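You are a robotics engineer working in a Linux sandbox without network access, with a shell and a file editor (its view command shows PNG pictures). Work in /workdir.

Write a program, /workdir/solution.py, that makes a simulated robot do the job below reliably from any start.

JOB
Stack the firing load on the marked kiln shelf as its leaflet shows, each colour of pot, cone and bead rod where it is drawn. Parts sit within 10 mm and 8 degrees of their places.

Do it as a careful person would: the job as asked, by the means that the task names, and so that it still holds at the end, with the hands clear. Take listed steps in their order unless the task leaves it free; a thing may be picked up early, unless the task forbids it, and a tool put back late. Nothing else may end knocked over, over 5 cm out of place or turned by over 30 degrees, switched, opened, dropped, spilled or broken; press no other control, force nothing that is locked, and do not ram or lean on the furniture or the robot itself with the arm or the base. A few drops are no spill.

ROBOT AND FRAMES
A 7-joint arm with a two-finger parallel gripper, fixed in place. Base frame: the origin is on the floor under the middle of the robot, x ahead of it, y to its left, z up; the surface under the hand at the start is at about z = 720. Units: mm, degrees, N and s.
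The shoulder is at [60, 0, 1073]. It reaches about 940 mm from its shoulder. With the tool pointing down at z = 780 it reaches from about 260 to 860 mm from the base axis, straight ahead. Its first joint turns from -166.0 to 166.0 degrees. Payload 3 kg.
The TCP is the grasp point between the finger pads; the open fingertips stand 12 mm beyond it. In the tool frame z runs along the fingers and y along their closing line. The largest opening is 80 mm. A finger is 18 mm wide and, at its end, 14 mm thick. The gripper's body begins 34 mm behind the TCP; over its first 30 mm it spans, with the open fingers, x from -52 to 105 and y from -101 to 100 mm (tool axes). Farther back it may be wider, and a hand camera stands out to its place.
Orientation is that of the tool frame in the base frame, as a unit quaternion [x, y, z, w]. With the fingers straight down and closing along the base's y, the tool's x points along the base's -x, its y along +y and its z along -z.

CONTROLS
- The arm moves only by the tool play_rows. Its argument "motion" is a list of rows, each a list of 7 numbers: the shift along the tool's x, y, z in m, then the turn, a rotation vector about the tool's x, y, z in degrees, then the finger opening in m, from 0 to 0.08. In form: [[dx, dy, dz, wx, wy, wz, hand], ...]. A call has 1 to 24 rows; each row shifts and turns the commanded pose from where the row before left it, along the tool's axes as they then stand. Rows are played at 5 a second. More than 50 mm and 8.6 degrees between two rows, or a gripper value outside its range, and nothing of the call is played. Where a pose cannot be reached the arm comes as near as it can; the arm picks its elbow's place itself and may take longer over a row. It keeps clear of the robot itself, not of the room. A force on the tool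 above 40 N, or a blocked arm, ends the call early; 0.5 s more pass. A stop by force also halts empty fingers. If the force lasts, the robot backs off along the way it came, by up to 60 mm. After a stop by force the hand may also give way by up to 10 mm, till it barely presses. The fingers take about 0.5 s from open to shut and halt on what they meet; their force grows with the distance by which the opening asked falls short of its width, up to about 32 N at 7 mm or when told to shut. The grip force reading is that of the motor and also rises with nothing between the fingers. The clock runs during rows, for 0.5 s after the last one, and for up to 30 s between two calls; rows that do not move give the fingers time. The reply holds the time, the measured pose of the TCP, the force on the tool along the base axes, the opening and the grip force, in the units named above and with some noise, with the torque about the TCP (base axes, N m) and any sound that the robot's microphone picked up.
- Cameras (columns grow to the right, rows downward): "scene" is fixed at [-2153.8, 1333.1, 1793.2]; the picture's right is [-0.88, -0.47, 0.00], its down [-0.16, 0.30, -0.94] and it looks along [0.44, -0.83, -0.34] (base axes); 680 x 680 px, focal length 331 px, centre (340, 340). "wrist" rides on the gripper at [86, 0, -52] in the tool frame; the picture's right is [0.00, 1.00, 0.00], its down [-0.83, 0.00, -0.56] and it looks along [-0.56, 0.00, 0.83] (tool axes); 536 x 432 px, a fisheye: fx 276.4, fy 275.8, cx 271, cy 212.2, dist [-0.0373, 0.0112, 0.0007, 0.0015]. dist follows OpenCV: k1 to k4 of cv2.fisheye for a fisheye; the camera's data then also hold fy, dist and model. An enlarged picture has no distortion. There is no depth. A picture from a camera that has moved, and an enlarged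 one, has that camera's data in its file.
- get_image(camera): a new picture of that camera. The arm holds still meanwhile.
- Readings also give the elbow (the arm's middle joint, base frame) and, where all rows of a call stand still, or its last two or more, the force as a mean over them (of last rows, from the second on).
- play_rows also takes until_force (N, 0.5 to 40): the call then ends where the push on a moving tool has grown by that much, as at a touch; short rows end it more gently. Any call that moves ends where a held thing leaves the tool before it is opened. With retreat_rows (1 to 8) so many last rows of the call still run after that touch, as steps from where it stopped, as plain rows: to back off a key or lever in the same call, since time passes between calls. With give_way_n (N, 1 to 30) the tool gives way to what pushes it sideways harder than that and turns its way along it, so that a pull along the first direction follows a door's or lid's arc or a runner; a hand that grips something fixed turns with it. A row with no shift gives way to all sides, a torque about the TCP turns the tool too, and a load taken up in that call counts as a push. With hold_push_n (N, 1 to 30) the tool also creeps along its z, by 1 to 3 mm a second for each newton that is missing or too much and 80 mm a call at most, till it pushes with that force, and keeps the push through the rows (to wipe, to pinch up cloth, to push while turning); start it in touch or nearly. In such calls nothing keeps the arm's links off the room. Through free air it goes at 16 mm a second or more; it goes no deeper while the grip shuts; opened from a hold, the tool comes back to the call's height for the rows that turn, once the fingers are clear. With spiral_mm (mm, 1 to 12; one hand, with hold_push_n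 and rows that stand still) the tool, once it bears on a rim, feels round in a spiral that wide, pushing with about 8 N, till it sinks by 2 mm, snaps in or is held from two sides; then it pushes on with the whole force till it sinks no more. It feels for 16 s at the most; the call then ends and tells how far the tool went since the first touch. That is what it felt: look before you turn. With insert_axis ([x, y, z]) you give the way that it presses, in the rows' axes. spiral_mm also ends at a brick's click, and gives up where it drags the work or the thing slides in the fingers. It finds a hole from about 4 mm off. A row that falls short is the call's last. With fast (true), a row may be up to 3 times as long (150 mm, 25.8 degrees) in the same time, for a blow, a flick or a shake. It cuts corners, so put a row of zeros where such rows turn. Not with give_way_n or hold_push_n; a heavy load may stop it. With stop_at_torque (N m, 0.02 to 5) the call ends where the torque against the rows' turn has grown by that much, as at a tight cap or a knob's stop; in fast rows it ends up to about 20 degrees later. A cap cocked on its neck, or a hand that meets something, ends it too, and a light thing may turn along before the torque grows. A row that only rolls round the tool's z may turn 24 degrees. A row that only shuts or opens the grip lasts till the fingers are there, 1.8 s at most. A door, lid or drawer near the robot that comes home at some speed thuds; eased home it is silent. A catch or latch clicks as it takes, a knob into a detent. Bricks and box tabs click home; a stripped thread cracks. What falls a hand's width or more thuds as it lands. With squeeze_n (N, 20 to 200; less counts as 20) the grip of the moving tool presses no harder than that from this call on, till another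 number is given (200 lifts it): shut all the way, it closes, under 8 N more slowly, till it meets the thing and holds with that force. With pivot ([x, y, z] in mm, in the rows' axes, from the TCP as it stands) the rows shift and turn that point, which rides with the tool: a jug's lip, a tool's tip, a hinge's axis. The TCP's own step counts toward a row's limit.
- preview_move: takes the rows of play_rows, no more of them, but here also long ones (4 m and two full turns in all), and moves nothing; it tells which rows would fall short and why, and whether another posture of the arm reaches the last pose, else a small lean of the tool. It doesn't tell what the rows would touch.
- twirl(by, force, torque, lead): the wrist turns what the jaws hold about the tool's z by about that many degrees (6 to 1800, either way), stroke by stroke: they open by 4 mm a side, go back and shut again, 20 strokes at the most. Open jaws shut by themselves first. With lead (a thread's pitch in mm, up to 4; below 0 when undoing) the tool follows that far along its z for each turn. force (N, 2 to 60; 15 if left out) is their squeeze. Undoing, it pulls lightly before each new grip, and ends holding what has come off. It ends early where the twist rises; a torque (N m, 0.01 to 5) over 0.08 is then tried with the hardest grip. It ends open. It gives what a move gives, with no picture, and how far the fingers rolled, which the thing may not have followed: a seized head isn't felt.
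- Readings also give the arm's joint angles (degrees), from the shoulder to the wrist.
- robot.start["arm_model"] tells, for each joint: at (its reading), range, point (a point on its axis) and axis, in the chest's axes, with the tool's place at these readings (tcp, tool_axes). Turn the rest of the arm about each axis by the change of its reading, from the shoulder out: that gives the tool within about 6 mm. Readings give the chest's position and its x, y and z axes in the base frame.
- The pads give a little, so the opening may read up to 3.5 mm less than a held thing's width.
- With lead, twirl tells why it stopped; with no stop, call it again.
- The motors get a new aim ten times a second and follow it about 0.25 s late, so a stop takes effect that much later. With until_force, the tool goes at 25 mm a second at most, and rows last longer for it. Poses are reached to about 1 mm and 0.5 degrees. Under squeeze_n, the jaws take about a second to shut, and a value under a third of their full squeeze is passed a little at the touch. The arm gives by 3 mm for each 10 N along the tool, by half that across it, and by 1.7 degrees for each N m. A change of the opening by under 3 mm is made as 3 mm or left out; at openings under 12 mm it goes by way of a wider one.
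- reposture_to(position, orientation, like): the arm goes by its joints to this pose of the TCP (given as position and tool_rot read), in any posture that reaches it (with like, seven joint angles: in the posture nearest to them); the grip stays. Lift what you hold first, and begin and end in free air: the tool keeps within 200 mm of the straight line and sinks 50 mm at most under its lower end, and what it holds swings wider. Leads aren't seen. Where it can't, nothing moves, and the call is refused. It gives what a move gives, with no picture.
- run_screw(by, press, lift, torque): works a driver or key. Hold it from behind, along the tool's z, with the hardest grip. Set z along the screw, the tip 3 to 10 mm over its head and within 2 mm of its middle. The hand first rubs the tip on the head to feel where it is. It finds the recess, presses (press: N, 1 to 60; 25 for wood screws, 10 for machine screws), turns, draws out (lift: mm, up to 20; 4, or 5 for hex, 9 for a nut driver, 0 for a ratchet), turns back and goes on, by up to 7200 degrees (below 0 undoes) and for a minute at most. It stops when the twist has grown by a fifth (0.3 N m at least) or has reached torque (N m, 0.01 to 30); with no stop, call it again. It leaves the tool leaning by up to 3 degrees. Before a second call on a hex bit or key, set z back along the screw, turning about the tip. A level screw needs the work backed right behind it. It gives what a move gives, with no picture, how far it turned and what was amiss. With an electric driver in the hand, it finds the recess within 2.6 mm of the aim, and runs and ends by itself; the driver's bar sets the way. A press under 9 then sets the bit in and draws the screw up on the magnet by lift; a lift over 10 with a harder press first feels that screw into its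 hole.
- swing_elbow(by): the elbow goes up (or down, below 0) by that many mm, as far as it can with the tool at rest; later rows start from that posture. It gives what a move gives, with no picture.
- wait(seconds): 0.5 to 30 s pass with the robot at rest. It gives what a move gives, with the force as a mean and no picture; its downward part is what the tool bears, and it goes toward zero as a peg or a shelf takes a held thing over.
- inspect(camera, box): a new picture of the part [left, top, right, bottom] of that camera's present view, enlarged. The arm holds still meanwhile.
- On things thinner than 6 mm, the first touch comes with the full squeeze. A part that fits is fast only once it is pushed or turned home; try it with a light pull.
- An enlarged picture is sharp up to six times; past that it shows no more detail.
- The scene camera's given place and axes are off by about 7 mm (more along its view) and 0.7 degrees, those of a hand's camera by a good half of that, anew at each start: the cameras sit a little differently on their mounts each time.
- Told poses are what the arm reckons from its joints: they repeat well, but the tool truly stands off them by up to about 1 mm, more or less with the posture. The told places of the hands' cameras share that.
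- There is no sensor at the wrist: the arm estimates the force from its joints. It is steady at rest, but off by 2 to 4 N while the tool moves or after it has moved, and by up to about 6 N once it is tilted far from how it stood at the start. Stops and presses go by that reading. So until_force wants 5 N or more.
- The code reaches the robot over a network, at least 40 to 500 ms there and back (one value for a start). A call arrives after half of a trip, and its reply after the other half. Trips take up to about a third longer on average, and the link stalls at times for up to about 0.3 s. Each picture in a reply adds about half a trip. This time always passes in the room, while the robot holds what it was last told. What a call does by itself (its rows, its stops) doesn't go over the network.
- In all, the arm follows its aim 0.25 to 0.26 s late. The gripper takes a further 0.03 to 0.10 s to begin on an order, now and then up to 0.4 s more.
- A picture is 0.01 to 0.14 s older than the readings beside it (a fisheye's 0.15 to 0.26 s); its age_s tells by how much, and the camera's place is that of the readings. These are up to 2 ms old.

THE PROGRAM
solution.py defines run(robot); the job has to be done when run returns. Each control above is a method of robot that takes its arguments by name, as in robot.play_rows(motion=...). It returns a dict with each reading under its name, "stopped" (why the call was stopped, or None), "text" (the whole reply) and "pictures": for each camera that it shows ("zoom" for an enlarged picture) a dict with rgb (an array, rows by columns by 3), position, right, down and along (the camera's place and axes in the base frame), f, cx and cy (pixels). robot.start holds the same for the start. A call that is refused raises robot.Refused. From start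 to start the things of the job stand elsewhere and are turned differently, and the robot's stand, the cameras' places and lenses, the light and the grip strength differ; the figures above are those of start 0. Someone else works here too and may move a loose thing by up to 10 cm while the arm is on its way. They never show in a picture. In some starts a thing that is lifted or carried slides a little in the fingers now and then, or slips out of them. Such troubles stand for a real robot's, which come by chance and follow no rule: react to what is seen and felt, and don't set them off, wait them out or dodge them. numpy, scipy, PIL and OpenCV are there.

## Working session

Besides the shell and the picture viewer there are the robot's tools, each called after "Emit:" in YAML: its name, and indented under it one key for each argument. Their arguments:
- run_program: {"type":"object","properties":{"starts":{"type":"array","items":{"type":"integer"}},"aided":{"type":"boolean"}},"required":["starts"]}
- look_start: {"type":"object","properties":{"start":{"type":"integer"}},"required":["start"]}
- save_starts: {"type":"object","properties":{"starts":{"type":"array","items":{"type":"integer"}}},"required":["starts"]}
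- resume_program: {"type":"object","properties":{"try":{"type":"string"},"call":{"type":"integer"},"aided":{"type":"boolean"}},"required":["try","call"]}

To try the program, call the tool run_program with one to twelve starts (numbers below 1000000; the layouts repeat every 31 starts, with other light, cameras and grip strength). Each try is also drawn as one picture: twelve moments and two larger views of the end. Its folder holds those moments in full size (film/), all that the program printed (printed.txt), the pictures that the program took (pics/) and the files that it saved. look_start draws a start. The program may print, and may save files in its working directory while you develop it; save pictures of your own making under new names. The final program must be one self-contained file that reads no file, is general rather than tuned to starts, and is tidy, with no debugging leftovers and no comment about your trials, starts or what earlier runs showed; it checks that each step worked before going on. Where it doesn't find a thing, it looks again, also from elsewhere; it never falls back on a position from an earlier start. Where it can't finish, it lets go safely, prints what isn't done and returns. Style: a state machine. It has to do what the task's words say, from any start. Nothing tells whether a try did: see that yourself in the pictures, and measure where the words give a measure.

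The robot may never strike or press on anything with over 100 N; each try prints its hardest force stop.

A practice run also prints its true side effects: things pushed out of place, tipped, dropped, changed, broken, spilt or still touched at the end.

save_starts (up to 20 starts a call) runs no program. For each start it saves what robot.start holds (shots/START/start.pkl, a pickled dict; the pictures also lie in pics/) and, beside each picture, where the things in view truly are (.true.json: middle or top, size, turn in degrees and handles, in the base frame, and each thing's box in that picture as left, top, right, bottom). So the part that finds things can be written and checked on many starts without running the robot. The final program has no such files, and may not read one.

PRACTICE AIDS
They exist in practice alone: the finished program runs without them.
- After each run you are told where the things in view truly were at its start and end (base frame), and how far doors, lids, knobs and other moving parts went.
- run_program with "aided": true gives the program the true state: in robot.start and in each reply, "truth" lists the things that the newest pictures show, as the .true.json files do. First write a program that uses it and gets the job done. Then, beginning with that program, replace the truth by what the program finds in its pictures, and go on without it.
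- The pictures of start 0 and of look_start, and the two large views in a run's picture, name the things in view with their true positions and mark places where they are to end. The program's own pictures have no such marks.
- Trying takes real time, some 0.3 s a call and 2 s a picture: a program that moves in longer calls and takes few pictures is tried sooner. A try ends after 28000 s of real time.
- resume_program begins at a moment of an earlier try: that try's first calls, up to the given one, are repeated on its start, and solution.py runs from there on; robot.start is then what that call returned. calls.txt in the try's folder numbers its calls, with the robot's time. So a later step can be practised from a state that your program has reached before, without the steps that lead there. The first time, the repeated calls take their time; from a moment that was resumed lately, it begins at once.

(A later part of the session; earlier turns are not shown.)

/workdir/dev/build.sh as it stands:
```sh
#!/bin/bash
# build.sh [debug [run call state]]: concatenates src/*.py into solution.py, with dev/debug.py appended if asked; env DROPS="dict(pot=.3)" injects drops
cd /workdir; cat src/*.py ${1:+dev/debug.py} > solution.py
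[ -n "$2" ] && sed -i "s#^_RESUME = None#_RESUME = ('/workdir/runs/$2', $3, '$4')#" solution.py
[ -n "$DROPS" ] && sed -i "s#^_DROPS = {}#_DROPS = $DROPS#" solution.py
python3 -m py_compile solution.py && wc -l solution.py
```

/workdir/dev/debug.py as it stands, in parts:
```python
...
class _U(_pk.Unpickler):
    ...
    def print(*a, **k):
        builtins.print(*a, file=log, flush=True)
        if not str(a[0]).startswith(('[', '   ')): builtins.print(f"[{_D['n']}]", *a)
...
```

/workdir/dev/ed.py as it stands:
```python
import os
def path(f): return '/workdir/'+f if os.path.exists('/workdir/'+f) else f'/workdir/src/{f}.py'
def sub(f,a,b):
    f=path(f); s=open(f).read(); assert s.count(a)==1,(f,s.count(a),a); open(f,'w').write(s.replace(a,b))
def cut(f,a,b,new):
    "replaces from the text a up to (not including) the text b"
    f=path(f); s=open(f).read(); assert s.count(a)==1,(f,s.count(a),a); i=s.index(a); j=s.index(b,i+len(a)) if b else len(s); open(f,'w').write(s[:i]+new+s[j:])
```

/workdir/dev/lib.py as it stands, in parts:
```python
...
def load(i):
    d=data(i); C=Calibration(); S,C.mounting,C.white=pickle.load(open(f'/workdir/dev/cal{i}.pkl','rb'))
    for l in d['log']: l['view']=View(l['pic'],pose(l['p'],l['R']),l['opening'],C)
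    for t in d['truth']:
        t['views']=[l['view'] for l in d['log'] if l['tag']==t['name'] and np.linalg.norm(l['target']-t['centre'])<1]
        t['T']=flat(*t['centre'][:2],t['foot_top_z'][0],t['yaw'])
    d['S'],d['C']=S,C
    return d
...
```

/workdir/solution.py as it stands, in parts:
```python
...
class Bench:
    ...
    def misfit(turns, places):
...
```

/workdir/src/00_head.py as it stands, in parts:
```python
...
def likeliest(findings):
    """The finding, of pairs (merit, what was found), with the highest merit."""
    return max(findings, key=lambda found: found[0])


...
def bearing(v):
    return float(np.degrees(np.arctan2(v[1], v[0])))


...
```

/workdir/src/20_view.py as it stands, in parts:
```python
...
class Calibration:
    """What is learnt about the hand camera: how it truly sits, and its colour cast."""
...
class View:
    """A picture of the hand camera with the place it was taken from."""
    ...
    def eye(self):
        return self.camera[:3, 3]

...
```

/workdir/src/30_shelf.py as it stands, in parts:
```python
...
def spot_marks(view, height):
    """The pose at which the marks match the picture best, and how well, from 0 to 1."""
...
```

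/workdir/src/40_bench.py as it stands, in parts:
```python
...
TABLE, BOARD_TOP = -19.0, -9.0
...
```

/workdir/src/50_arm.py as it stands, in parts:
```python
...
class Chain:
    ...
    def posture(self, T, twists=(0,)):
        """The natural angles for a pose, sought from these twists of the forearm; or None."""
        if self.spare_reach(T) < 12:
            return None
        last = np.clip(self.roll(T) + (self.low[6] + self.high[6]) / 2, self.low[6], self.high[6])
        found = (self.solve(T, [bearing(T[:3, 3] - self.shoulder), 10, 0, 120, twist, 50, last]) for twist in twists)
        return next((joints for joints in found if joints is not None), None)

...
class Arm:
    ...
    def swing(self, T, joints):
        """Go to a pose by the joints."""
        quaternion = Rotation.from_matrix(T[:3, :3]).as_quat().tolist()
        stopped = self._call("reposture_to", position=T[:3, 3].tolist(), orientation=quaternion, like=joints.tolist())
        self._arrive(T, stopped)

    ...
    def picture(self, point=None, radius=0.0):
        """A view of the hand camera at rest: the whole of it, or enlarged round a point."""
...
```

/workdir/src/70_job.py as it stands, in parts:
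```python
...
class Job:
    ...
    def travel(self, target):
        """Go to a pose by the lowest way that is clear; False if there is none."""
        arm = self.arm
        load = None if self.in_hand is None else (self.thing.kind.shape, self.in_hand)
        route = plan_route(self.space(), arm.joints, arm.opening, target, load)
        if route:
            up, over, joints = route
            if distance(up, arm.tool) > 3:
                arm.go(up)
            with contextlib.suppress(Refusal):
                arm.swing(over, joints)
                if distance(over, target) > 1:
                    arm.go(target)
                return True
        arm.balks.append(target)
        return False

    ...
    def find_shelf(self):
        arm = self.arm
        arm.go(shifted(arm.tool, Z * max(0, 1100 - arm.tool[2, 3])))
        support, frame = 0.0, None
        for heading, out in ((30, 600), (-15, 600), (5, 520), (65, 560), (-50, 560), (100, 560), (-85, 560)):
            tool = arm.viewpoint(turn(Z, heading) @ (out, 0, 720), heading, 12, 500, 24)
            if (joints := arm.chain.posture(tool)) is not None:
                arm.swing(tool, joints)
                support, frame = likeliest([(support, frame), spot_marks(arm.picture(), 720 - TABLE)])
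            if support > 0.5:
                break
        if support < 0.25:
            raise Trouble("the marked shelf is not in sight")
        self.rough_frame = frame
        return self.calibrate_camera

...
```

```bash
cd /workdir && cat src/30_shelf.py; ls runs/024_start165/pics | head -20; cat dev/rv.py | head -60
```

```text
# ---------------------------------------------------------------------------------- marked shelf

def mark_points():
    """Points on the printed rings and squares, with the lines' directions."""
    points, tangents = [], []
    for centre in RINGS.values():
        spokes = ring(1, 36)
        points.append(spokes * RING_RADIUS + (*centre, 0))
        tangents.append(np.cross(Z, spokes))
    for centre, side in itertools.product(SQUARES.values(), ring(1, 4)):
        along = np.cross(Z, side)
        points.append(side * SQUARE_HALF + np.linspace(-10, 10, 7)[:, None] * along + (*centre, 0))
        tangents.append(np.tile(along, (7, 1)))
    return np.vstack(points), np.vstack(tangents)


def spot_marks(view, height):
    """The pose at which the marks match the picture best, and how well, from 0 to 1."""
    cell, half = 2.5, 50
    origin = np.array([-150.0, -850.0])
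    xs, ys = np.meshgrid(np.arange(480) * cell + origin[0], np.arange(720) * cell + origin[1])
    uv = view.project(np.stack([xs, ys, np.full_like(xs, height)], -1))
    light = tones_of(sample(view.smooth(0.7), uv))[..., 0]
    lines = cv2.morphologyEx(light, cv2.MORPH_BLACKHAT, np.ones((5, 5))) * view.covers(uv)
    lines = cv2.GaussianBlur(np.minimum(lines, 0.25).astype(np.float32), (0, 0), 1.0)
    lines += np.random.default_rng(0).normal(0, 0.01, lines.shape).astype(np.float32)
    best = (0.0, None)
    for yaw in range(0, 360, 3):
        stencil = np.zeros((2 * half + 1,) * 2, np.float32)
        at = np.rint(mark_points()[0] @ turn(Z, yaw).T / cell).astype(int) + half
        stencil[at[:, 1], at[:, 0]] = 1
        match = cv2.matchTemplate(lines, cv2.GaussianBlur(stencil, (0, 0), 1.2), cv2.TM_CCOEFF_NORMED)
        _, score, _, corner = cv2.minMaxLoc(match)
        if score > best[0]:
            best = (score, flat(*(origin + (np.array(corner) + half) * cell), height, yaw))
    return best


def calibrate(views, shelf, calibration):
    """Fit the shelf's pose and the camera's error of mounting to several views of the marks.

    Each view may also be a little off by itself, as the arm's own reckoning is. Returns the shelf's
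    pose and the share of the marks that lie where they should; calibration is filled in."""
    points, tangents = mark_points()
    spread = np.r_[[6.0] * 3, [0.7] * 3, 50, 50, 50, 20, ([0.4] * 3 + [0.04] * 3) * len(views)]
    stiffness, state = np.diag(spread ** -2.0), np.zeros(len(spread))

    def placed(x):
        return nudged(shelf, np.r_[x[6:9], 0, 0, x[9]])

    def camera(view, x):
        return view.told @ nudged(np.eye(4), x[:6] + x[10:])

    for reach in (12, 12, 10, 8, 6, 4, 3, 2, 1.5, 1.2):
        jacobians, misfits, weights = [], [], []
        for i, view in enumerate(views):
            own = np.r_[0:10, 10 + 6 * i:16 + 6 * i]
            x, mm = state[own], view.pixel_size(shelf[:3, 3])
            calibration.mounting = nudged(np.eye(4), x[:6] + x[10:])
            _, across, found, weight = find_edges(view, apply(placed(x), points),
                                                  tangents @ placed(x)[:3, :3].T, reach / mm, lines=True)
            jacobian = np.zeros((len(points), len(state)))
            jacobian[:, own] = derivatives(
                lambda dx: view.project(apply(placed(x + dx), points), camera(view, x + dx)), 16, across)
            jacobians.append(jacobian * mm)
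            misfits.append(found * mm)
            weights.append(weight)
        misfit, weight = np.concatenate(misfits), np.concatenate(weights)
        state += robust_step(np.vstack(jacobians), misfit, weight / 4, reach / 4, stiffness, -state)
    calibration.mounting = nudged(np.eye(4), state[:6])
    blank = apply(placed(state), ring(12, 12, (0, 15, 0)))[None]
    calibration.white = np.median([tones_of(sample(v.smooth(3), v.project(blank)))[0, :, 1:] for v in views], (0, 1))
    return placed(state), float(np.mean((np.abs(misfit) < 0.5) & (weight > 0.3)))


000_scene.json
000_scene.png
000_wrist.json
000_wrist.png
004_wrist.json
004_wrist.png
008_wrist.json
008_wrist.png
011_wrist.json
011_wrist.png
015_wrist.json
015_wrist.png
019_wrist.json
019_wrist.png
023_wrist.json
023_wrist.png
029_wrist.json
029_wrist.png
032_zoom.json
032_zoom.png
# loads the fits and pictures of a run
from lib import *
import json
exec(open('/workdir/dev/debug.py').read().split('_call0 =')[0])
np.set_printoptions(precision=2,suppress=True,linewidth=170)
class Run:
    def __init__(s,name):
        s.dir=glob.glob(f'/workdir/runs/{name}*')[0]; s.d=pickle.load(open(s.dir+'/dbg.pkl','rb')); s.C=Calibration(); s.C.mounting,s.C.white=s.d['mounting'],s.d['white']; s.frame=s.d['frame']
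        s.js={f[:-5]:json.load(open(f)) for f in sorted(glob.glob(s.dir+'/pics/*_[zw]*.json')) if 'true' not in f}
        s.fits=[_loads(f) if isinstance(f,bytes) else dict(n=f[0],kind=KINDS[f[1]],colour=f[2],merit=f[3],T=f[4],views=f[5],others=[],starts=[f[4]],how={},truth=None) for f in s.d['fits']]
    def pic(s,k): return dict(s.js[k],rgb=cv2.imread(k+'.png')[...,::-1].copy())
    def view(s,told,tool,opening,n):
        ks=[k for k,j in s.js.items() if np.abs(np.array(j['position'])-told[:3,3]).max()<.06 and np.abs(np.array(j['along'])-told[:3,2]).max()<2e-3]
        k=min(ks,key=lambda k:abs(int(os.path.basename(k).split('_')[0])-n))
        return View(s.pic(k),tool,opening,s.C)
    def views(s,f): return [s.view(*v,f['n']) for v in f['views']]
    def at(s,n,name=None): return [f for f in s.fits if f['n']==n and (name is None or f['kind'].name==name)]
    def state(s,n,name): return _loads(s.d['states'][n,name])
if __name__=='__main__':
    r=Run(sys.argv[1]); ims=[]; L=[]
    for a in sys.argv[2:]:
        n,_,i=a.partition(':'); f=r.at(int(n))[int(i or -1)]
        for v in r.views(f):
            ims.append(draw(v,f['kind'].shape,f['T'],f['others'])); L.append(f"{n} m{f['merit']:.2f} l{likeness(f['kind'],f['colour'],f['T'],[v],f['others']):.2f}")
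            if os.environ.get('LAB'): ims.append(PAL[v.labels]); L.append('')
    sheet(ims,'/workdir/dev/v.png',min(len(ims),int(os.environ.get('COLS',4))),int(os.environ.get('SIZE',400)),L)
```

```bash
cd /workdir/dev && export OMP_NUM_THREADS=1 && cat > t_spot.py <<'E'
from rv import *
import json
for d in sys.argv[1:]:
    out=[]
    for f in sorted(glob.glob(f'/workdir/runs/{d}/pics/*_wrist.json'))[1:]:
        if 'true' in f: continue
        n=int(os.path.basename(f)[:3])
        if n>25 or (out and out[-1][1]>0.5 and not os.environ.get('ALL')): break
        j=json.load(open(f)); v=View(dict(j,rgb=cv2.imread(f[:-5]+'.png')[...,::-1].copy()),np.eye(4),80,Calibration())
        s,T=spot_marks(v,720-TABLE); out.append((n,round(s,2),T[:2,3].round().tolist(),round(bearing(T[:3,0]))))
    print(d,out)
E
ALL=1 python3 t_spot.py 024_start165; python3 t_spot.py $(ls ../runs | grep -E "^(019|023|024)_")
```

```text
024_start165 [(4, 0.5, [475.0, 350.0], -45), (8, 0.31, [410.0, 242.0], 57), (11, 0.38, [475.0, 355.0], -45), (15, 0.36, [478.0, 342.0], -45), (19, 0.25, [290.0, -245.0], 39), (23, 0.27, [308.0, 362.0], -120)]
019_start16 [(5, 0.5, [440.0, 320.0], -45)]
019_start17 [(4, 0.6, [515.0, 245.0], -45)]
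019_start18 [(5, 0.5, [582.0, -138.0], -90), (9, 0.6, [585.0, -138.0], -90)]
019_start19 [(4, 0.49, [578.0, -145.0], -90), (8, 0.58, [578.0, -138.0], -90)]
019_start20 [(4, 0.58, [475.0, 280.0], -45)]
019_start21 [(4, 0.61, [480.0, 352.0], -45)]
019_start22 [(4, 0.4, [535.0, -188.0], -90), (8, 0.54, [530.0, -192.0], -90)]
019_start23 [(4, 0.54, [478.0, 350.0], -45)]
019_start24 [(4, 0.57, [470.0, 280.0], -45)]
019_start25 [(4, 0.62, [475.0, 282.0], -45)]
019_start26 [(4, 0.58, [578.0, 315.0], -45)]
019_start27 [(5, 0.64, [472.0, 278.0], -45)]
023_start19 [(4, 0.5, [578.0, -142.0], -90), (8, 0.59, [578.0, -138.0], -90)]
023_start26 [(4, 0.58, [578.0, 315.0], -45)]
023_start47 [(5, 0.55, [448.0, 315.0], -45)]
023_start48 [(5, 0.53, [515.0, 245.0], -45)]
023_start49 [(4, 0.45, [582.0, -145.0], -90), (8, 0.63, [580.0, -140.0], -90)]
023_start51 [(5, 0.62, [478.0, 275.0], -45)]
023_start52 [(4, 0.6, [472.0, 350.0], -45)]
023_start53 [(5, 0.41, [532.0, -178.0], -90), (9, 0.59, [540.0, -185.0], -90)]
023_start54 [(5, 0.51, [475.0, 350.0], -45)]
023_start55 [(4, 0.58, [480.0, 278.0], -45)]
023_start57 [(4, 0.58, [575.0, 315.0], -45)]
023_start88 [(4, 0.58, [582.0, 312.0], -45)]
024_start119 [(4, 0.61, [588.0, 312.0], -45)]
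024_start150 [(4, 0.51, [575.0, 315.0], -45)]
024_start156 [(4, 0.59, [478.0, 352.0], -45)]
024_start157 [(4, 0.53, [515.0, 245.0], -45)]
024_start158 [(5, 0.51, [548.0, 210.0], -45)]
024_start160 [(5, 0.63, [512.0, 315.0], -45)]
024_start162 [(4, 0.53, [550.0, 210.0], -45)]
024_start165 [(4, 0.5, [475.0, 350.0], -45), (8, 0.31, [410.0, 242.0], 57), (11, 0.38, [475.0, 355.0], -45), (15, 0.36, [478.0, 342.0], -45), (19, 0.25, [290.0, -245.0], 39), (23, 0.27, [308.0, 362.0], -120)]
024_start168 [(4, 0.59, [540.0, 278.0], -45)]
024_start169 [(4, 0.59, [445.0, 312.0], -45)]
024_start170 [(4, 0.51, [475.0, 280.0], -45)]
024_start88 [(4, 0.58, [582.0, 312.0], -45)]
```

```bash
cd /workdir/dev && export OMP_NUM_THREADS=1 && python3 - <<'E'
from ed import *
sub('70_job','''            if (joints := arm.chain.posture(tool)) is not None:
                arm.swing(tool, joints)
                support, frame = likeliest([(support, frame), spot_marks(arm.picture(), 720 - TABLE)])
            if support > 0.5:
                break
''','''            with contextlib.suppress(Refusal):
                if (joints := arm.chain.posture(tool)) is not None:
                    arm.swing(tool, joints)
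                    support, frame = likeliest([(support, frame), spot_marks(arm.picture(), 720 - TABLE)])
            if support > 0.43:
                break
''')
E
cd .. && cat src/00_head.py src/10_shapes.py src/20_view.py; sed -n '1,/^def likeness/p' src/40_bench.py | head -80; sed -n '/^def detect/,$p' src/40_bench.py
```

```text
"""Stack a firing load on the marked kiln shelf, as the leaflet behind it shows.

The hand camera finds the marked shelf, is calibrated on its marks, reads the leaflet and surveys
the bench. A state machine then takes the parts one by one in the leaflet's order: it measures the
part, plans a grasp that is clear of everything else, measures the part again in the fingers, sets
it down and checks where it came to rest. Lengths are in mm, angles in degrees, poses are 4 x 4.
"""
import collections
import contextlib
import functools
import itertools

import cv2
import numpy as np
from scipy import ndimage
from scipy.spatial import ConvexHull, cKDTree
from scipy.spatial.transform import Rotation

X, Y, Z = np.eye(3)


class Trouble(Exception):
    """A step did not work out; the state machine looks again and tries anew."""


class Refusal(Trouble):
    """The robot turned a call down, and nothing moved."""


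def likeliest(findings):
    """The finding, of pairs (merit, what was found), with the highest merit."""
    return max(findings, key=lambda found: found[0])


# ---------------------------------------------------------------------------------- geometry

def unit(a):
    a = np.asarray(a, float)
    return a / (np.linalg.norm(a, axis=-1, keepdims=True) + 1e-12)


def turn(axis, degrees):
    return Rotation.from_rotvec(unit(axis) * degrees, degrees=True).as_matrix()


def turn_vector(R):
    return Rotation.from_matrix(R[:3, :3]).as_rotvec(degrees=True)


def pose(position=(0, 0, 0), R=None):
    T = np.eye(4)
    T[:3, 3] = position
    if R is not None:
        T[:3, :3] = R
    return T


def flat(x, y, z, yaw=0.0):
    return pose((x, y, z), turn(Z, yaw))


def invert(T):
    return pose(-T[:3, :3].T @ T[:3, 3], T[:3, :3].T)


def apply(T, points):
    return np.asarray(points, float) @ T[:3, :3].T + T[:3, 3]


def shifted(T, step):
    return pose(T[:3, 3] + step, T[:3, :3])


def nudged(T, step):
    """T shifted by step[:3] and turned about its own origin by step[3:], along the outer axes."""
    return pose(T[:3, 3] + step[:3], Rotation.from_rotvec(step[3:], degrees=True).as_matrix() @ T[:3, :3])


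def difference(A, B):
    """The step that takes A to B."""
    return np.r_[B[:3, 3] - A[:3, 3], turn_vector(B[:3, :3] @ A[:3, :3].T)]


def between(A, B, share):
    return nudged(A, difference(A, B) * share)


def distance(A, B):
    return float(np.linalg.norm(A[:3, 3] - B[:3, 3]))


def angle(a, b):
    return float(np.degrees(np.arccos(np.clip(unit(a) @ unit(b), -1, 1))))


def bearing(v):
    return float(np.degrees(np.arctan2(v[1], v[0])))


def tool_axes(heading, pitch=0.0):
    """Fingers down, then tipped by pitch toward the heading; the camera looks along the heading."""
    return turn(Z, heading) @ turn(Y, 180 - pitch)


# ---------------------------------------------------------------------------------- shapes

def ring(radius, count, centre=(0, 0, 0), phase=0.0):
    t = np.radians(phase) + np.arange(count) * 2 * np.pi / count
    return np.stack([radius * np.cos(t), radius * np.sin(t), 0 * t], 1) + centre


class Solid:
    """A convex body: its faces' planes, points along its edges and points all over its skin."""

    def __init__(self, corners, spacing=3.0):
        self.corners = np.array(corners, float)
        hull = ConvexHull(self.corners)
        self.planes = np.unique(hull.equations.round(4), axis=0)
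        self.triangles = self.corners[hull.simplices]
        self.spacing = spacing
        edges = []
        for i, j in ((i, j) for i, row in enumerate(hull.neighbors) for j in row if j > i):
            one, other = hull.equations[[i, j], :3]
            if one @ other < 0.9999:
                a, b = self.corners[np.intersect1d(hull.simplices[i], hull.simplices[j])]
                count = max(1, round(np.linalg.norm(b - a) / spacing))
                edges += [(a + (b - a) * (k + 0.5) / count, unit(b - a), one, other) for k in range(count)]
        self.edges = np.array(edges)

    def gap(self, points):
        """About how far outside the points lie; negative inside."""
        return (points @ self.planes[:, :3].T + self.planes[:, 3]).max(-1)

    def hides(self, points, eye, grown=0.0):
        """Which points have this body between them and the eye."""
        start = points @ self.planes[:, :3].T + self.planes[:, 3] - grown
        rate = (eye - points) @ self.planes[:, :3].T
        crossing = -start / np.where(np.abs(rate) < 1e-9, 1e-9, rate)
        enter = np.where(rate < -1e-9, crossing, 0).max(1)
        leave = np.where(rate >= -1e-9, crossing, 1).min(1)
        return np.maximum(enter, 0) < np.minimum(leave, 1)

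    def skin(self):
        points = []
        for a, b, c in self.triangles:
            n = int(np.linalg.norm([b - a, c - a, c - b], axis=1).max() / self.spacing) + 1
            i, j = np.tril_indices(n + 1)
            points.append(a + np.outer(n - i, b - a) / n + np.outer(j, c - a) / n)
        points = np.vstack(points)
        return points[np.unique((points / self.spacing).round(), axis=0, return_index=True)[1]]


def box(xs, ys, zs, spacing=3.0):
    return Solid(list(itertools.product(xs, ys, zs)), spacing)


def lathe(profile, count=32, phase=0.0, place=np.eye(4), spacing=3.0):
    """A body turned about z from (radius, height) pairs."""
    return Solid(apply(place, np.vstack([ring(r, count, (0, 0, z), phase) for r, z in profile])), spacing)


def rim(radius, centre):
    """The edge of a round hole in a level face."""
    spokes = ring(1, int(2 * radius))
    return np.stack([spokes * radius + centre, np.cross(Z, spokes), 0 * spokes + Z, -spokes], 1)


class Shape:
    """A thing made of convex bodies. Its origin is the middle of its foot.

    The first so many bodies are painted in the thing's colour; the others are metal."""

    printed = False

    def __init__(self, solids, rims=(), painted=None):
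        self.solids, self.painted = solids, solids[:painted]
        self.corners = np.vstack([s.corners for s in solids])
        self.middle = np.r_[self.corners[:, :2].mean(0), (self.corners[:, 2].min() + self.corners[:, 2].max()) / 2]
        self.radius = np.linalg.norm(self.corners - self.middle, axis=1).max()
        self.edges = np.vstack([s.edges[self._outside(s.edges[:, 0], s)] for s in solids] + list(rims))
        self.skin = np.vstack([s.skin() for s in solids])
        core = np.vstack([0.7 * s.skin() + 0.3 * s.corners.mean(0) for s in self.painted])
        self.core = core[::1 + len(core) // 150]
        self.hull = Solid(self.corners, 50)

    def _outside(self, points, own):
        gaps = [s.gap(points) for s in self.solids if s is not own]
        return np.min(gaps + [np.ones(len(points))], 0) > 0.05

    def outline(self, eye):
        """The edges that show from the eye: their points and directions, in the thing's frame."""
        points, tangents, one, other = self.edges.swapaxes(0, 1)
        sight = unit(eye - points)
        a, b = (sight * one).sum(1), (sight * other).sum(1)
        sharp = (one * other).sum(1) < 0.7
        shows = ((a > 0) != (b > 0)) | (sharp & (np.minimum(a, b) > 0.12))
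        points, tangents = points[shows], tangents[shows]
        free = ~self.hides(points, eye, -0.3)
        return points[free], tangents[free]

    def hides(self, points, eye, grown):
        sight = unit(eye - points)
        near = np.linalg.norm(np.cross(self.middle - points, sight), axis=1) < self.radius + grown + 1
        hidden = np.zeros(len(points), bool)
        if near.any():
            hidden[near] = np.any([s.hides(points[near], eye, grown) for s in self.solids], 0)
        return hidden


def rack_solids():
    teeth = (((-28, 34), (-16, 34), (-22.5, 42), (-28, 42)), ((-16, 34), (16, 34), (9.5, 42), (-9.5, 42)),
             ((28, 34), (16, 34), (22.5, 42), (28, 42)))
    solids = [box((-52, 52), (-28, 28), (0, 8))]
    for xs in ((-52, -45), (45, 52)):
        solids.append(box(xs, (-28, 28), (8, 34)))
        solids += [Solid([(x, y, z) for x in xs for y, z in tooth]) for tooth in teeth]
    return solids


def rod_solids():
    bead = ((3.8, -8), (7.5, -5), (7.5, 5), (3.8, 8))
    beads = [lathe(bead, 16, place=pose((x, 0, 7.5), turn(Y, 90))) for x in (-25, 0, 25)]
    return beads + [lathe(((1.6, -66), (1.6, 66)), 8, place=pose((0, 0, 7.5), turn(Y, 90)))]


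@functools.cache
def hand_solids(opening):
    """The fingers and the body of the hand, in the tool frame."""
    finger = [(x, y, 12) for x in (-9, 9) for y in (0, 14)] + [(x, y, -34) for x in (-11, 11) for y in (0, 27)]
    return [Solid((np.array(finger) + (0, opening / 2, 0)) * (1, side, 1), 50) for side in (-1, 1)] + HAND_BODY


PALM = box((-13, 13), (-102, 106), (-126, -34), 50)
HAND_BODY = [box((-32, 32), (-102, 106), (-126, -34), 50), box((-53, 105), (-40, 40), (-107, -34), 50),
             box((-48, 48), (-92, 48), (-260, -107), 50)]

RINGS = {"left": (-54.0, 30.0), "right": (54.0, 30.0), "front": (0.0, -40.0)}
SQUARES = {"back": (0.0, 68.5), "right": (68.5, -68.5), "left": (-68.5, -68.5)}
RING_RADIUS, SQUARE_HALF = 22.5, 14.5
HOLE_FLOOR, ROD_IN_NOTCH = 4.0, 29.5

STILT = Shape([lathe(((20, 0), (20, 10)))]
              + [lathe(((1.5, 10), (1.5, 12.5), (0.6, 15)), 6, place=pose(at)) for at in ring(13.5, 4)], painted=1)
POT = Shape([lathe(((21.4, 0), (23.6, 4.3), (24, 30), (22.6, 38)))], [rim(18.5, (0, 0, 38))])
POST = Shape([Solid([np.multiply(signs, np.add((11.3, 11.3, 33.8), 1.2 * face)) + 35 * Z
                     for signs in itertools.product((-1, 1), repeat=3) for face in (X, Y, Z)])])
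SHELF = Shape([box((-90, 90), (-90, 90), (0, 9), 5)])
SHELF_CLOSE_UP = Shape([box((-90, 90), (-90, 90), (0, 9), 1.5)])
HOLDER = Shape([box((-50, 50), (-17, 17), (0, 16))], [rim(10.25, (x, 0, 16)) for x in (-32, 0, 32)])
RACK = Shape(rack_solids())
CONE = Shape([lathe(((9.55, 0), (3.4, 58)), 3, -90, spacing=1.5)])
ROD = Shape(rod_solids(), painted=3)


# ---------------------------------------------------------------------------------- pictures

# Each colour is a stretch in the plane of log red/green and log green/blue, taken against the
# white of the marked shelf, and how far from that stretch it may lie. Bright grey counts as white.
COLOURS = {
    "wood": ((0.19, 0.27), (0.27, 0.40), 0.018), "table": ((-0.14, -0.09), (-0.09, -0.04), 0.025),
    "brown": ((0.17, 0.08), (0.32, 0.32), 0.030), "clay": ((0.43, 0.39), (0.62, 0.72), 0.040),
    "tan": ((0.04, 0.11), (0.21, 0.42), 0.018), "pink": ((0.33, -0.14), (0.60, -0.19), 0.040),
    "blue": ((-0.22, -0.26), (-0.45, -0.48), 0.040), "green": ((-0.25, 0.19), (-0.50, 0.40), 0.060),
    "red": ((0.62, 0.14), (0.90, 0.22), 0.070), "yellow": ((0.14, 0.65), (0.20, 1.10), 0.050),
    "orange": ((0.31, 0.46), (0.41, 0.62), 0.025), "purple": ((0.24, -0.28), (0.22, -0.47), 0.040),
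    "grey": ((-0.02, -0.06), (0.07, 0.05), 0.025)}
LABEL = {name: i for i, name in enumerate([*COLOURS, "white"])}


class Calibration:
    """What is learnt about the hand camera: how it truly sits, and its colour cast."""

    def __init__(self):
        self.mounting, self.white = np.eye(4), np.zeros(2)


class View:
    """A picture of the hand camera with the place it was taken from."""

    def __init__(self, picture, tool, opening, calibration):
        self.rgb = picture["rgb"]
        axes = np.array([picture["right"], picture["down"], picture["along"]]).T
        self.told = pose(picture["position"], Rotation.from_matrix(axes).as_matrix())
        self.focal = np.array([picture["f"], picture.get("fy", picture["f"])])
        self.centre = np.array([picture["cx"], picture["cy"]]) - 0.5
        self.dist = picture.get("dist")
        self.tool, self.opening, self.calibration = tool, opening, calibration
        self._smooth = {}

    @property
    def camera(self):
        return self.told @ self.calibration.mounting

    @property
    def eye(self):
        return self.camera[:3, 3]

    def _stretch(self, t):
        k, t2 = self.dist, t * t
        return 1 + t2 * (k[0] + t2 * (k[1] + t2 * (k[2] + t2 * k[3])))

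    def project(self, points, camera=None):
        p = apply(invert(self.camera if camera is None else camera), points)
        if self.dist is None:
            return p[..., :2] / np.maximum(p[..., 2:], 1e-3) * self.focal + self.centre
        r = np.linalg.norm(p[..., :2], axis=-1, keepdims=True) + 1e-9
        t = np.arctan2(r, p[..., 2:])
        return p[..., :2] / r * t * self._stretch(t) * self.focal + self.centre

    def covers(self, uv, margin=2):
        height, width = self.rgb.shape[:2]
        inside = np.all((uv > margin) & (uv < np.array([width, height]) - 1 - margin), axis=-1)
        if self.dist is not None:
            inside &= np.linalg.norm((uv - self.centre) / self.focal, axis=-1) < 1.0
        return inside

    def pixel_size(self, point):
        return float(np.linalg.norm(point - self.eye) / self.focal[0])

    def smooth(self, blur):
        """The picture, smoothed by about so many pixels."""
        level = int(np.clip(round(2 * np.log2(max(blur, 0.1))), -1, 6))
        if level not in self._smooth:
            self._smooth[level] = cv2.GaussianBlur(self.rgb.astype(np.float32), (0, 0), 2 ** (level / 2))
        return self._smooth[level]

    def labels(self):
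        """The colour of each pixel, as its number in LABEL."""
        tones = tones_of(self.smooth(2.0 if self.dist is None else 1.0))
        labels = np.argmin([off_colour(tones[..., 1:] - self.calibration.white, name) for name in COLOURS], 0)
        light, wood = tones[..., 0], labels == LABEL["wood"]
        limit = np.percentile(light[wood], 70) + 0.1 if wood.mean() > 0.1 else np.percentile(light, 95) - 0.5
        labels[(labels == LABEL["grey"]) & (light > limit)] = LABEL["white"]
        return labels.astype(np.uint8)

    def shows(self, points, colour):
        """Which points have a colour, or one that its shaded side may take on."""
        sure = self.labels_at(points) == LABEL[colour]
        if colour in ("grey", "white") or not len(points):
            return sure
        ratios = tones_of(sample(self.smooth(1.5), self.project(points)[None]))[0, :, 1:]
        return sure | (off_colour(ratios - self.calibration.white, colour) < 2.3)

    def outside_of(self, colour):
        """How many pixels each pixel lies outside the patches of a colour; below 0 within them."""
        patches = ndimage.binary_fill_holes(self.labels == LABEL[colour])
        return np.float32(ndimage.distance_transform_edt(~patches) - ndimage.distance_transform_edt(patches))

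    def labels_at(self, points):
        height, width = self.labels.shape
        uv = np.rint(self.project(points)).clip(0, (width - 1, height - 1)).astype(int)
        return self.labels[uv[..., 1], uv[..., 0]]


def off_colour(ratios, name):
    a, b, width = map(np.float32, COLOURS[name])
    share = np.clip((ratios - a) @ (b - a) / ((b - a) @ (b - a)), 0, 1)
    return np.linalg.norm(ratios - a - share[..., None] * (b - a), axis=-1) / width


def tones_of(rgb):
    """Log brightness and two log ratios of colours."""
    r, g, b = np.moveaxis(np.log(np.asarray(rgb, np.float32) + 8), -1, 0)
    return np.stack([(r + g + b) / 3, r - g, g - b], -1)


def sample(image, uv):
    """The image at the points uv, an array of any shape that ends in 2."""
    grid = uv.reshape(uv.shape[0], -1, 2).astype(np.float32)
    values = cv2.remap(image, grid, None, cv2.INTER_LINEAR, borderMode=cv2.BORDER_REPLICATE)
    return values.reshape(uv.shape[:-1] + image.shape[2:])


def find_edges(view, points, tangents, reach, lines=False):
    """Search across model edges, up to reach pixels, for a step in colour or for a dark line.

    Returns the points' pixels, the search directions, how far along these the edges lie and how
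    distinct they are, from 0 to 1."""
    uv = view.project(points)
    along = unit(view.project(points + 0.3 * tangents) - uv)
    across = along[:, ::-1] * [-1, 1]
    step = max(reach / 7, 0.7)
    count = int(np.ceil(reach / step)) + 2
    offsets = np.arange(-count - 2, count + 3) * step
    sideways = np.array([-2, -1, 0, 1, 2]) * max(step, 1.3)
    grid = (uv[:, None, None] + offsets[None, :, None, None] * across[:, None, None]
            + sideways[None, None, :, None] * along[:, None, None])
    profile = sample(view.smooth(0.8 * step), grid).mean(2)
    tones = tones_of(profile)
    if lines:
        light = tones[..., 0]
        slope = contrast = np.maximum((light[:, :-4] + light[:, 4:]) / 2 - light[:, 2:-2], 0)
    else:
        slope = np.linalg.norm(profile[:, 3:-1] - profile[:, 1:-3], axis=-1)
        contrast = np.linalg.norm((tones[:, 3:-1] - tones[:, 1:-3]) * [1.0, 3.0, 1.6], axis=-1)
    offsets = offsets[2:-2]
    strength = contrast / (contrast + 0.07)
    peak = (slope[:, 1:-1] >= slope[:, :-2]) & (slope[:, 1:-1] >= slope[:, 2:])
    merit = peak * strength[:, 1:-1] ** 2 * np.exp(-0.5 * (offsets[1:-1] / reach) ** 2)
    best, rows = merit.argmax(1) + 1, np.arange(len(uv))
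    a, b, c = (slope[rows, best + k] for k in (-1, 0, 1))
    found = offsets[best] + step * np.clip(0.5 * (a - c) / np.minimum(a - 2 * b + c, -1e-6), -0.5, 0.5)
    return uv, across, found, strength[rows, best] ** 2 * (merit.max(1) > 0) * view.covers(uv)


def robust_step(jacobian, misfit, weight, scale, stiffness, pull):
    """A least-squares step that discounts outliers; stiffness and pull state what is known before."""
    step = np.zeros(jacobian.shape[1])
    for widen in (3.0, 2.0, 1.4, 1.0, 1.0):
        w = weight / (1 + ((misfit - jacobian @ step) / (scale * widen)) ** 2) ** 2 / scale ** 2
        step = np.linalg.solve((jacobian.T * w) @ jacobian + stiffness,
                               (jacobian.T * w) @ misfit + stiffness @ pull)
    return step


def derivatives(function, size, across):
    """How far pixels move along their search directions for each of a function's parameters."""
    at_rest = function(np.zeros(size))
    return np.stack([((function(0.02 * e) - at_rest) * across).sum(1) / 0.02 for e in np.eye(size)], 1)


# ---------------------------------------------------------------------------------- the bench

# The board carries the marked shelf, the sockets carry the cones and so on: each of these fittings
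# is given in the frame of the thing by which it is found.
BOARD = Shape([box((-400, 400), (-210, 120), (-19, -9), 8), box((-101, 101), (-101, 101), (-9, 0), 5)])
SOCKET = Shape([box((-19, 19), (-19, 19), (0, 10))])
RAILS = Shape([box(xs, (-53, 53), (-40, 0), 5) for xs in ((-47, -31), (31, 47))])
ROD_REST = Shape([box(xs, (-18, 18), (-13, 12)) for xs in ((-53, -45), (45, 53))])
LEAFLET = Shape([Solid([(x, y, z) for x in (-212, 212) for y, z in ((-4, -4), (146, 262), (195, -4))], 10)])
FITTINGS = {"cone": SOCKET, "shelf": RAILS, "rod": ROD_REST}
TABLE, BOARD_TOP = -19.0, -9.0
CELL = 2.5


class Bench:
    """What is known to stand on the bench. Its frame is that of the marked shelf's top."""

    def __init__(self, frame):
        self.frame = frame
        self.things = []
        self.fixed, self.fitted = [(BOARD, frame)], set()

    def bodies(self, without=()):
        """Everything as (shape, pose)."""
        return self.fixed + [(t.kind.shape, t.pose) for t in self.things if t not in without]

    def screens(self, without=()):
        """What may hide a thing from the camera."""
        return [body for body in self.bodies(without) if body[0] not in (BOARD, SOCKET, ROD_REST)]

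    def note_fitting(self, thing):
        """Add the socket, the rest or the rails that a thing is first found on."""
        shape, key = FITTINGS.get(thing.kind.name), (thing.kind, thing.colour)
        if shape and key not in self.fitted:
            self.fitted.add(key)
            self.fixed.append((shape, pose(thing.middle - Z * thing.kind.shape.middle, self.frame[:3, :3])))

    def ground(self, points, shelves=True):
        """The height of the table, the board or the shelf at the points."""
        height = np.full(points.shape[:-1], self.frame[2, 3] + TABLE)
        slabs = [(solid, self.frame) for solid in BOARD.solids]
        slabs += [(SHELF.solids[0], t.pose) for t in self.things if shelves and t.kind.shape is SHELF]
        for solid, T in slabs:
            local = apply(invert(T), points)[..., :2]
            over = np.all((local > solid.corners.min(0)[:2]) & (local < solid.corners.max(0)[:2]), -1)
            height[over] = np.maximum(height[over], T[2, 3] + solid.corners[:, 2].max())
        return height

    def settled(self, shape, T, raised=0.0):
        """The pose let down till the shape touches the ground."""
        points = apply(T, shape.skin)
        return shifted(T, Z * ((self.ground(points) - points[:, 2]).max() + raised))

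    def leaning(self, shape, T):
        """The poses that a thing may have here: level, or tipped over an edge."""
        points = apply(T, shape.skin)
        ground = self.ground(points)
        if np.ptp(ground) < 1:
            return [T]
        uphill = unit(((ground - ground.mean()) @ points) * (1, 1, 0))
        middle = T @ pose(shape.middle)
        tipped = [nudged(middle, np.r_[0, 0, 0, by * np.cross(uphill, Z)]) @ pose(-shape.middle) for by in (17, 30)]
        return [T, shifted(T, -Z * np.ptp(ground))] + [self.settled(shape, P) for P in tipped]


def likeness(kind, colour, T, views, others):
def detect(bench, views, kind, colour, count, thorough):
    """Add up to so many parts of a kind and colour to the bench.

    A thorough search also finds those that have fallen over or lie on others."""
    searches = [(rest, raised) for rest, (_, _, raised) in enumerate(kind.rests)]
    found = []
    for rest, raised in searches + [(0, 18), (0, 32)] if thorough else searches[:kind.usual]:
        for T in candidates(bench, views, kind, colour, rest, raised, count + 2):
            near = sorted(views, key=lambda view: np.linalg.norm(view.eye - T[:3, 3]))[:4]
            starts = [T] if raised else bench.leaning(kind.shape, T)
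            if kind.shape is not STILT:
                starts = [start @ flat(0, 0, 0, yaw) for start in starts for yaw in kind.guesses[:1 if rest else 9]]
            if thorough and kind.shape is not SHELF:
                starts += tumbled(kind, colour, apply(T, kind.shape.middle), near)[:8]
            found.append(best_fit(kind, colour, starts, near, bench.screens(), spread=(6, 6, 3, 5, 5, 12)))
    for merit, T in sorted(found, key=lambda f: -f[0]):
        thing = Thing(kind, colour, T)
        if count and merit > 0.3 and not any(overlaps(thing, other) for other in bench.things):
            bench.things.append(thing)
            count -= 1


def measure(bench, thing, views):
    """Fit a thing to close views, trying the poses that a rough sighting leaves open."""
    kind, others = thing.kind, bench.screens([thing])

    def fitted(starts):
        _, T = best_fit(kind, thing.colour, starts, views, others, spread=(6, 6, 5, 10, 10, 10))
        starts = [T @ flat(0, 0, 0, yaw) for yaw in kind.guesses]
        return best_fit(kind, thing.colour, starts, views, others, spread=(3, 3, 3, 5, 5, 10), reach=3.0)

    def evidence(found):
        return found[0] * sum(len(kind.shape.outline(apply(invert(found[1]), view.eye))[0]) for view in views) ** 0.65

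    starts = [thing.pose]
    if angle(thing.pose[:3, 2], Z) < 45 and kind.shape not in (SHELF, ROD, CONE):
        level = pose(thing.middle, turn(Z, bearing(thing.pose[:3, 0]))) @ pose(-kind.shape.middle)
        starts += bench.leaning(kind.shape, bench.settled(kind.shape, level))
    merit, T = fitted(starts)
    if merit < 0.66 and kind.shape is not SHELF:
        other = fitted(tumbled(kind, thing.colour, thing.middle, views))
        merit, T = other if other[0] > merit + 0.08 else (merit, T)
    if angle(T[:3, 2], Z) > 45 and kind.name in ("pot", "holder", "stilt"):
        merit, T = max((fitted([T @ way_up]) for way_up in spins(2, X, kind.shape.middle)), key=evidence)
    if kind.shape is ROD:
        T = max((T @ roll for roll in spins(360, X, ROD.middle)), key=lambda rolled: rolled[2, 2])
    return merit, T
```

```bash
cd /workdir && dev/build.sh && awk 'length>120{print FILENAME": "FNR}' solution.py; python3 - <<'E'
import re,ast,collections
s=open('/workdir/solution.py').read()
t=ast.parse(s)
defs=set()
for n in ast.walk(t):
    if isinstance(n,(ast.FunctionDef,ast.ClassDef)): defs.add(n.name)
    if isinstance(n,ast.Name) and isinstance(n.ctx,ast.Store): defs.add(n.id)
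    if isinstance(n,ast.Attribute) and isinstance(n.ctx,ast.Store): defs.add(n.attr)
    if isinstance(n,ast.arg): defs.add(n.arg)
    if isinstance(n,ast.alias): defs.add(n.asname or n.name)
c=collections.Counter(re.findall(r'\w+',s))
print([d for d in defs if c[d]<2])
print(re.findall(r'.*(?:open\(|pickle|truth|debug|TODO|start \d|trial).*',s))
E
tail -5 solution.py
```

```text
1962 solution.py
[]
['        better = (trial := misfit(turned, moved)) < misfits', '        turns[better], places[better], misfits[better] = turned[better], moved[better], trial[better]']
            print(f"Not done: {', '.join(undone)}." if undone else "The load is stacked as the leaflet shows.")


def run(robot):
    Job(robot).run()
```

```bash
cd /workdir/dev && python3 - <<'E'
from ed import *
sub('40_bench','(trial := misfit(turned, moved))','(after := misfit(turned, moved))')
sub('40_bench','trial[better]','after[better]')
E
cd .. && dev/build.sh && cp solution.py dev/solution_v025.py
```

```text
1962 solution.py
```

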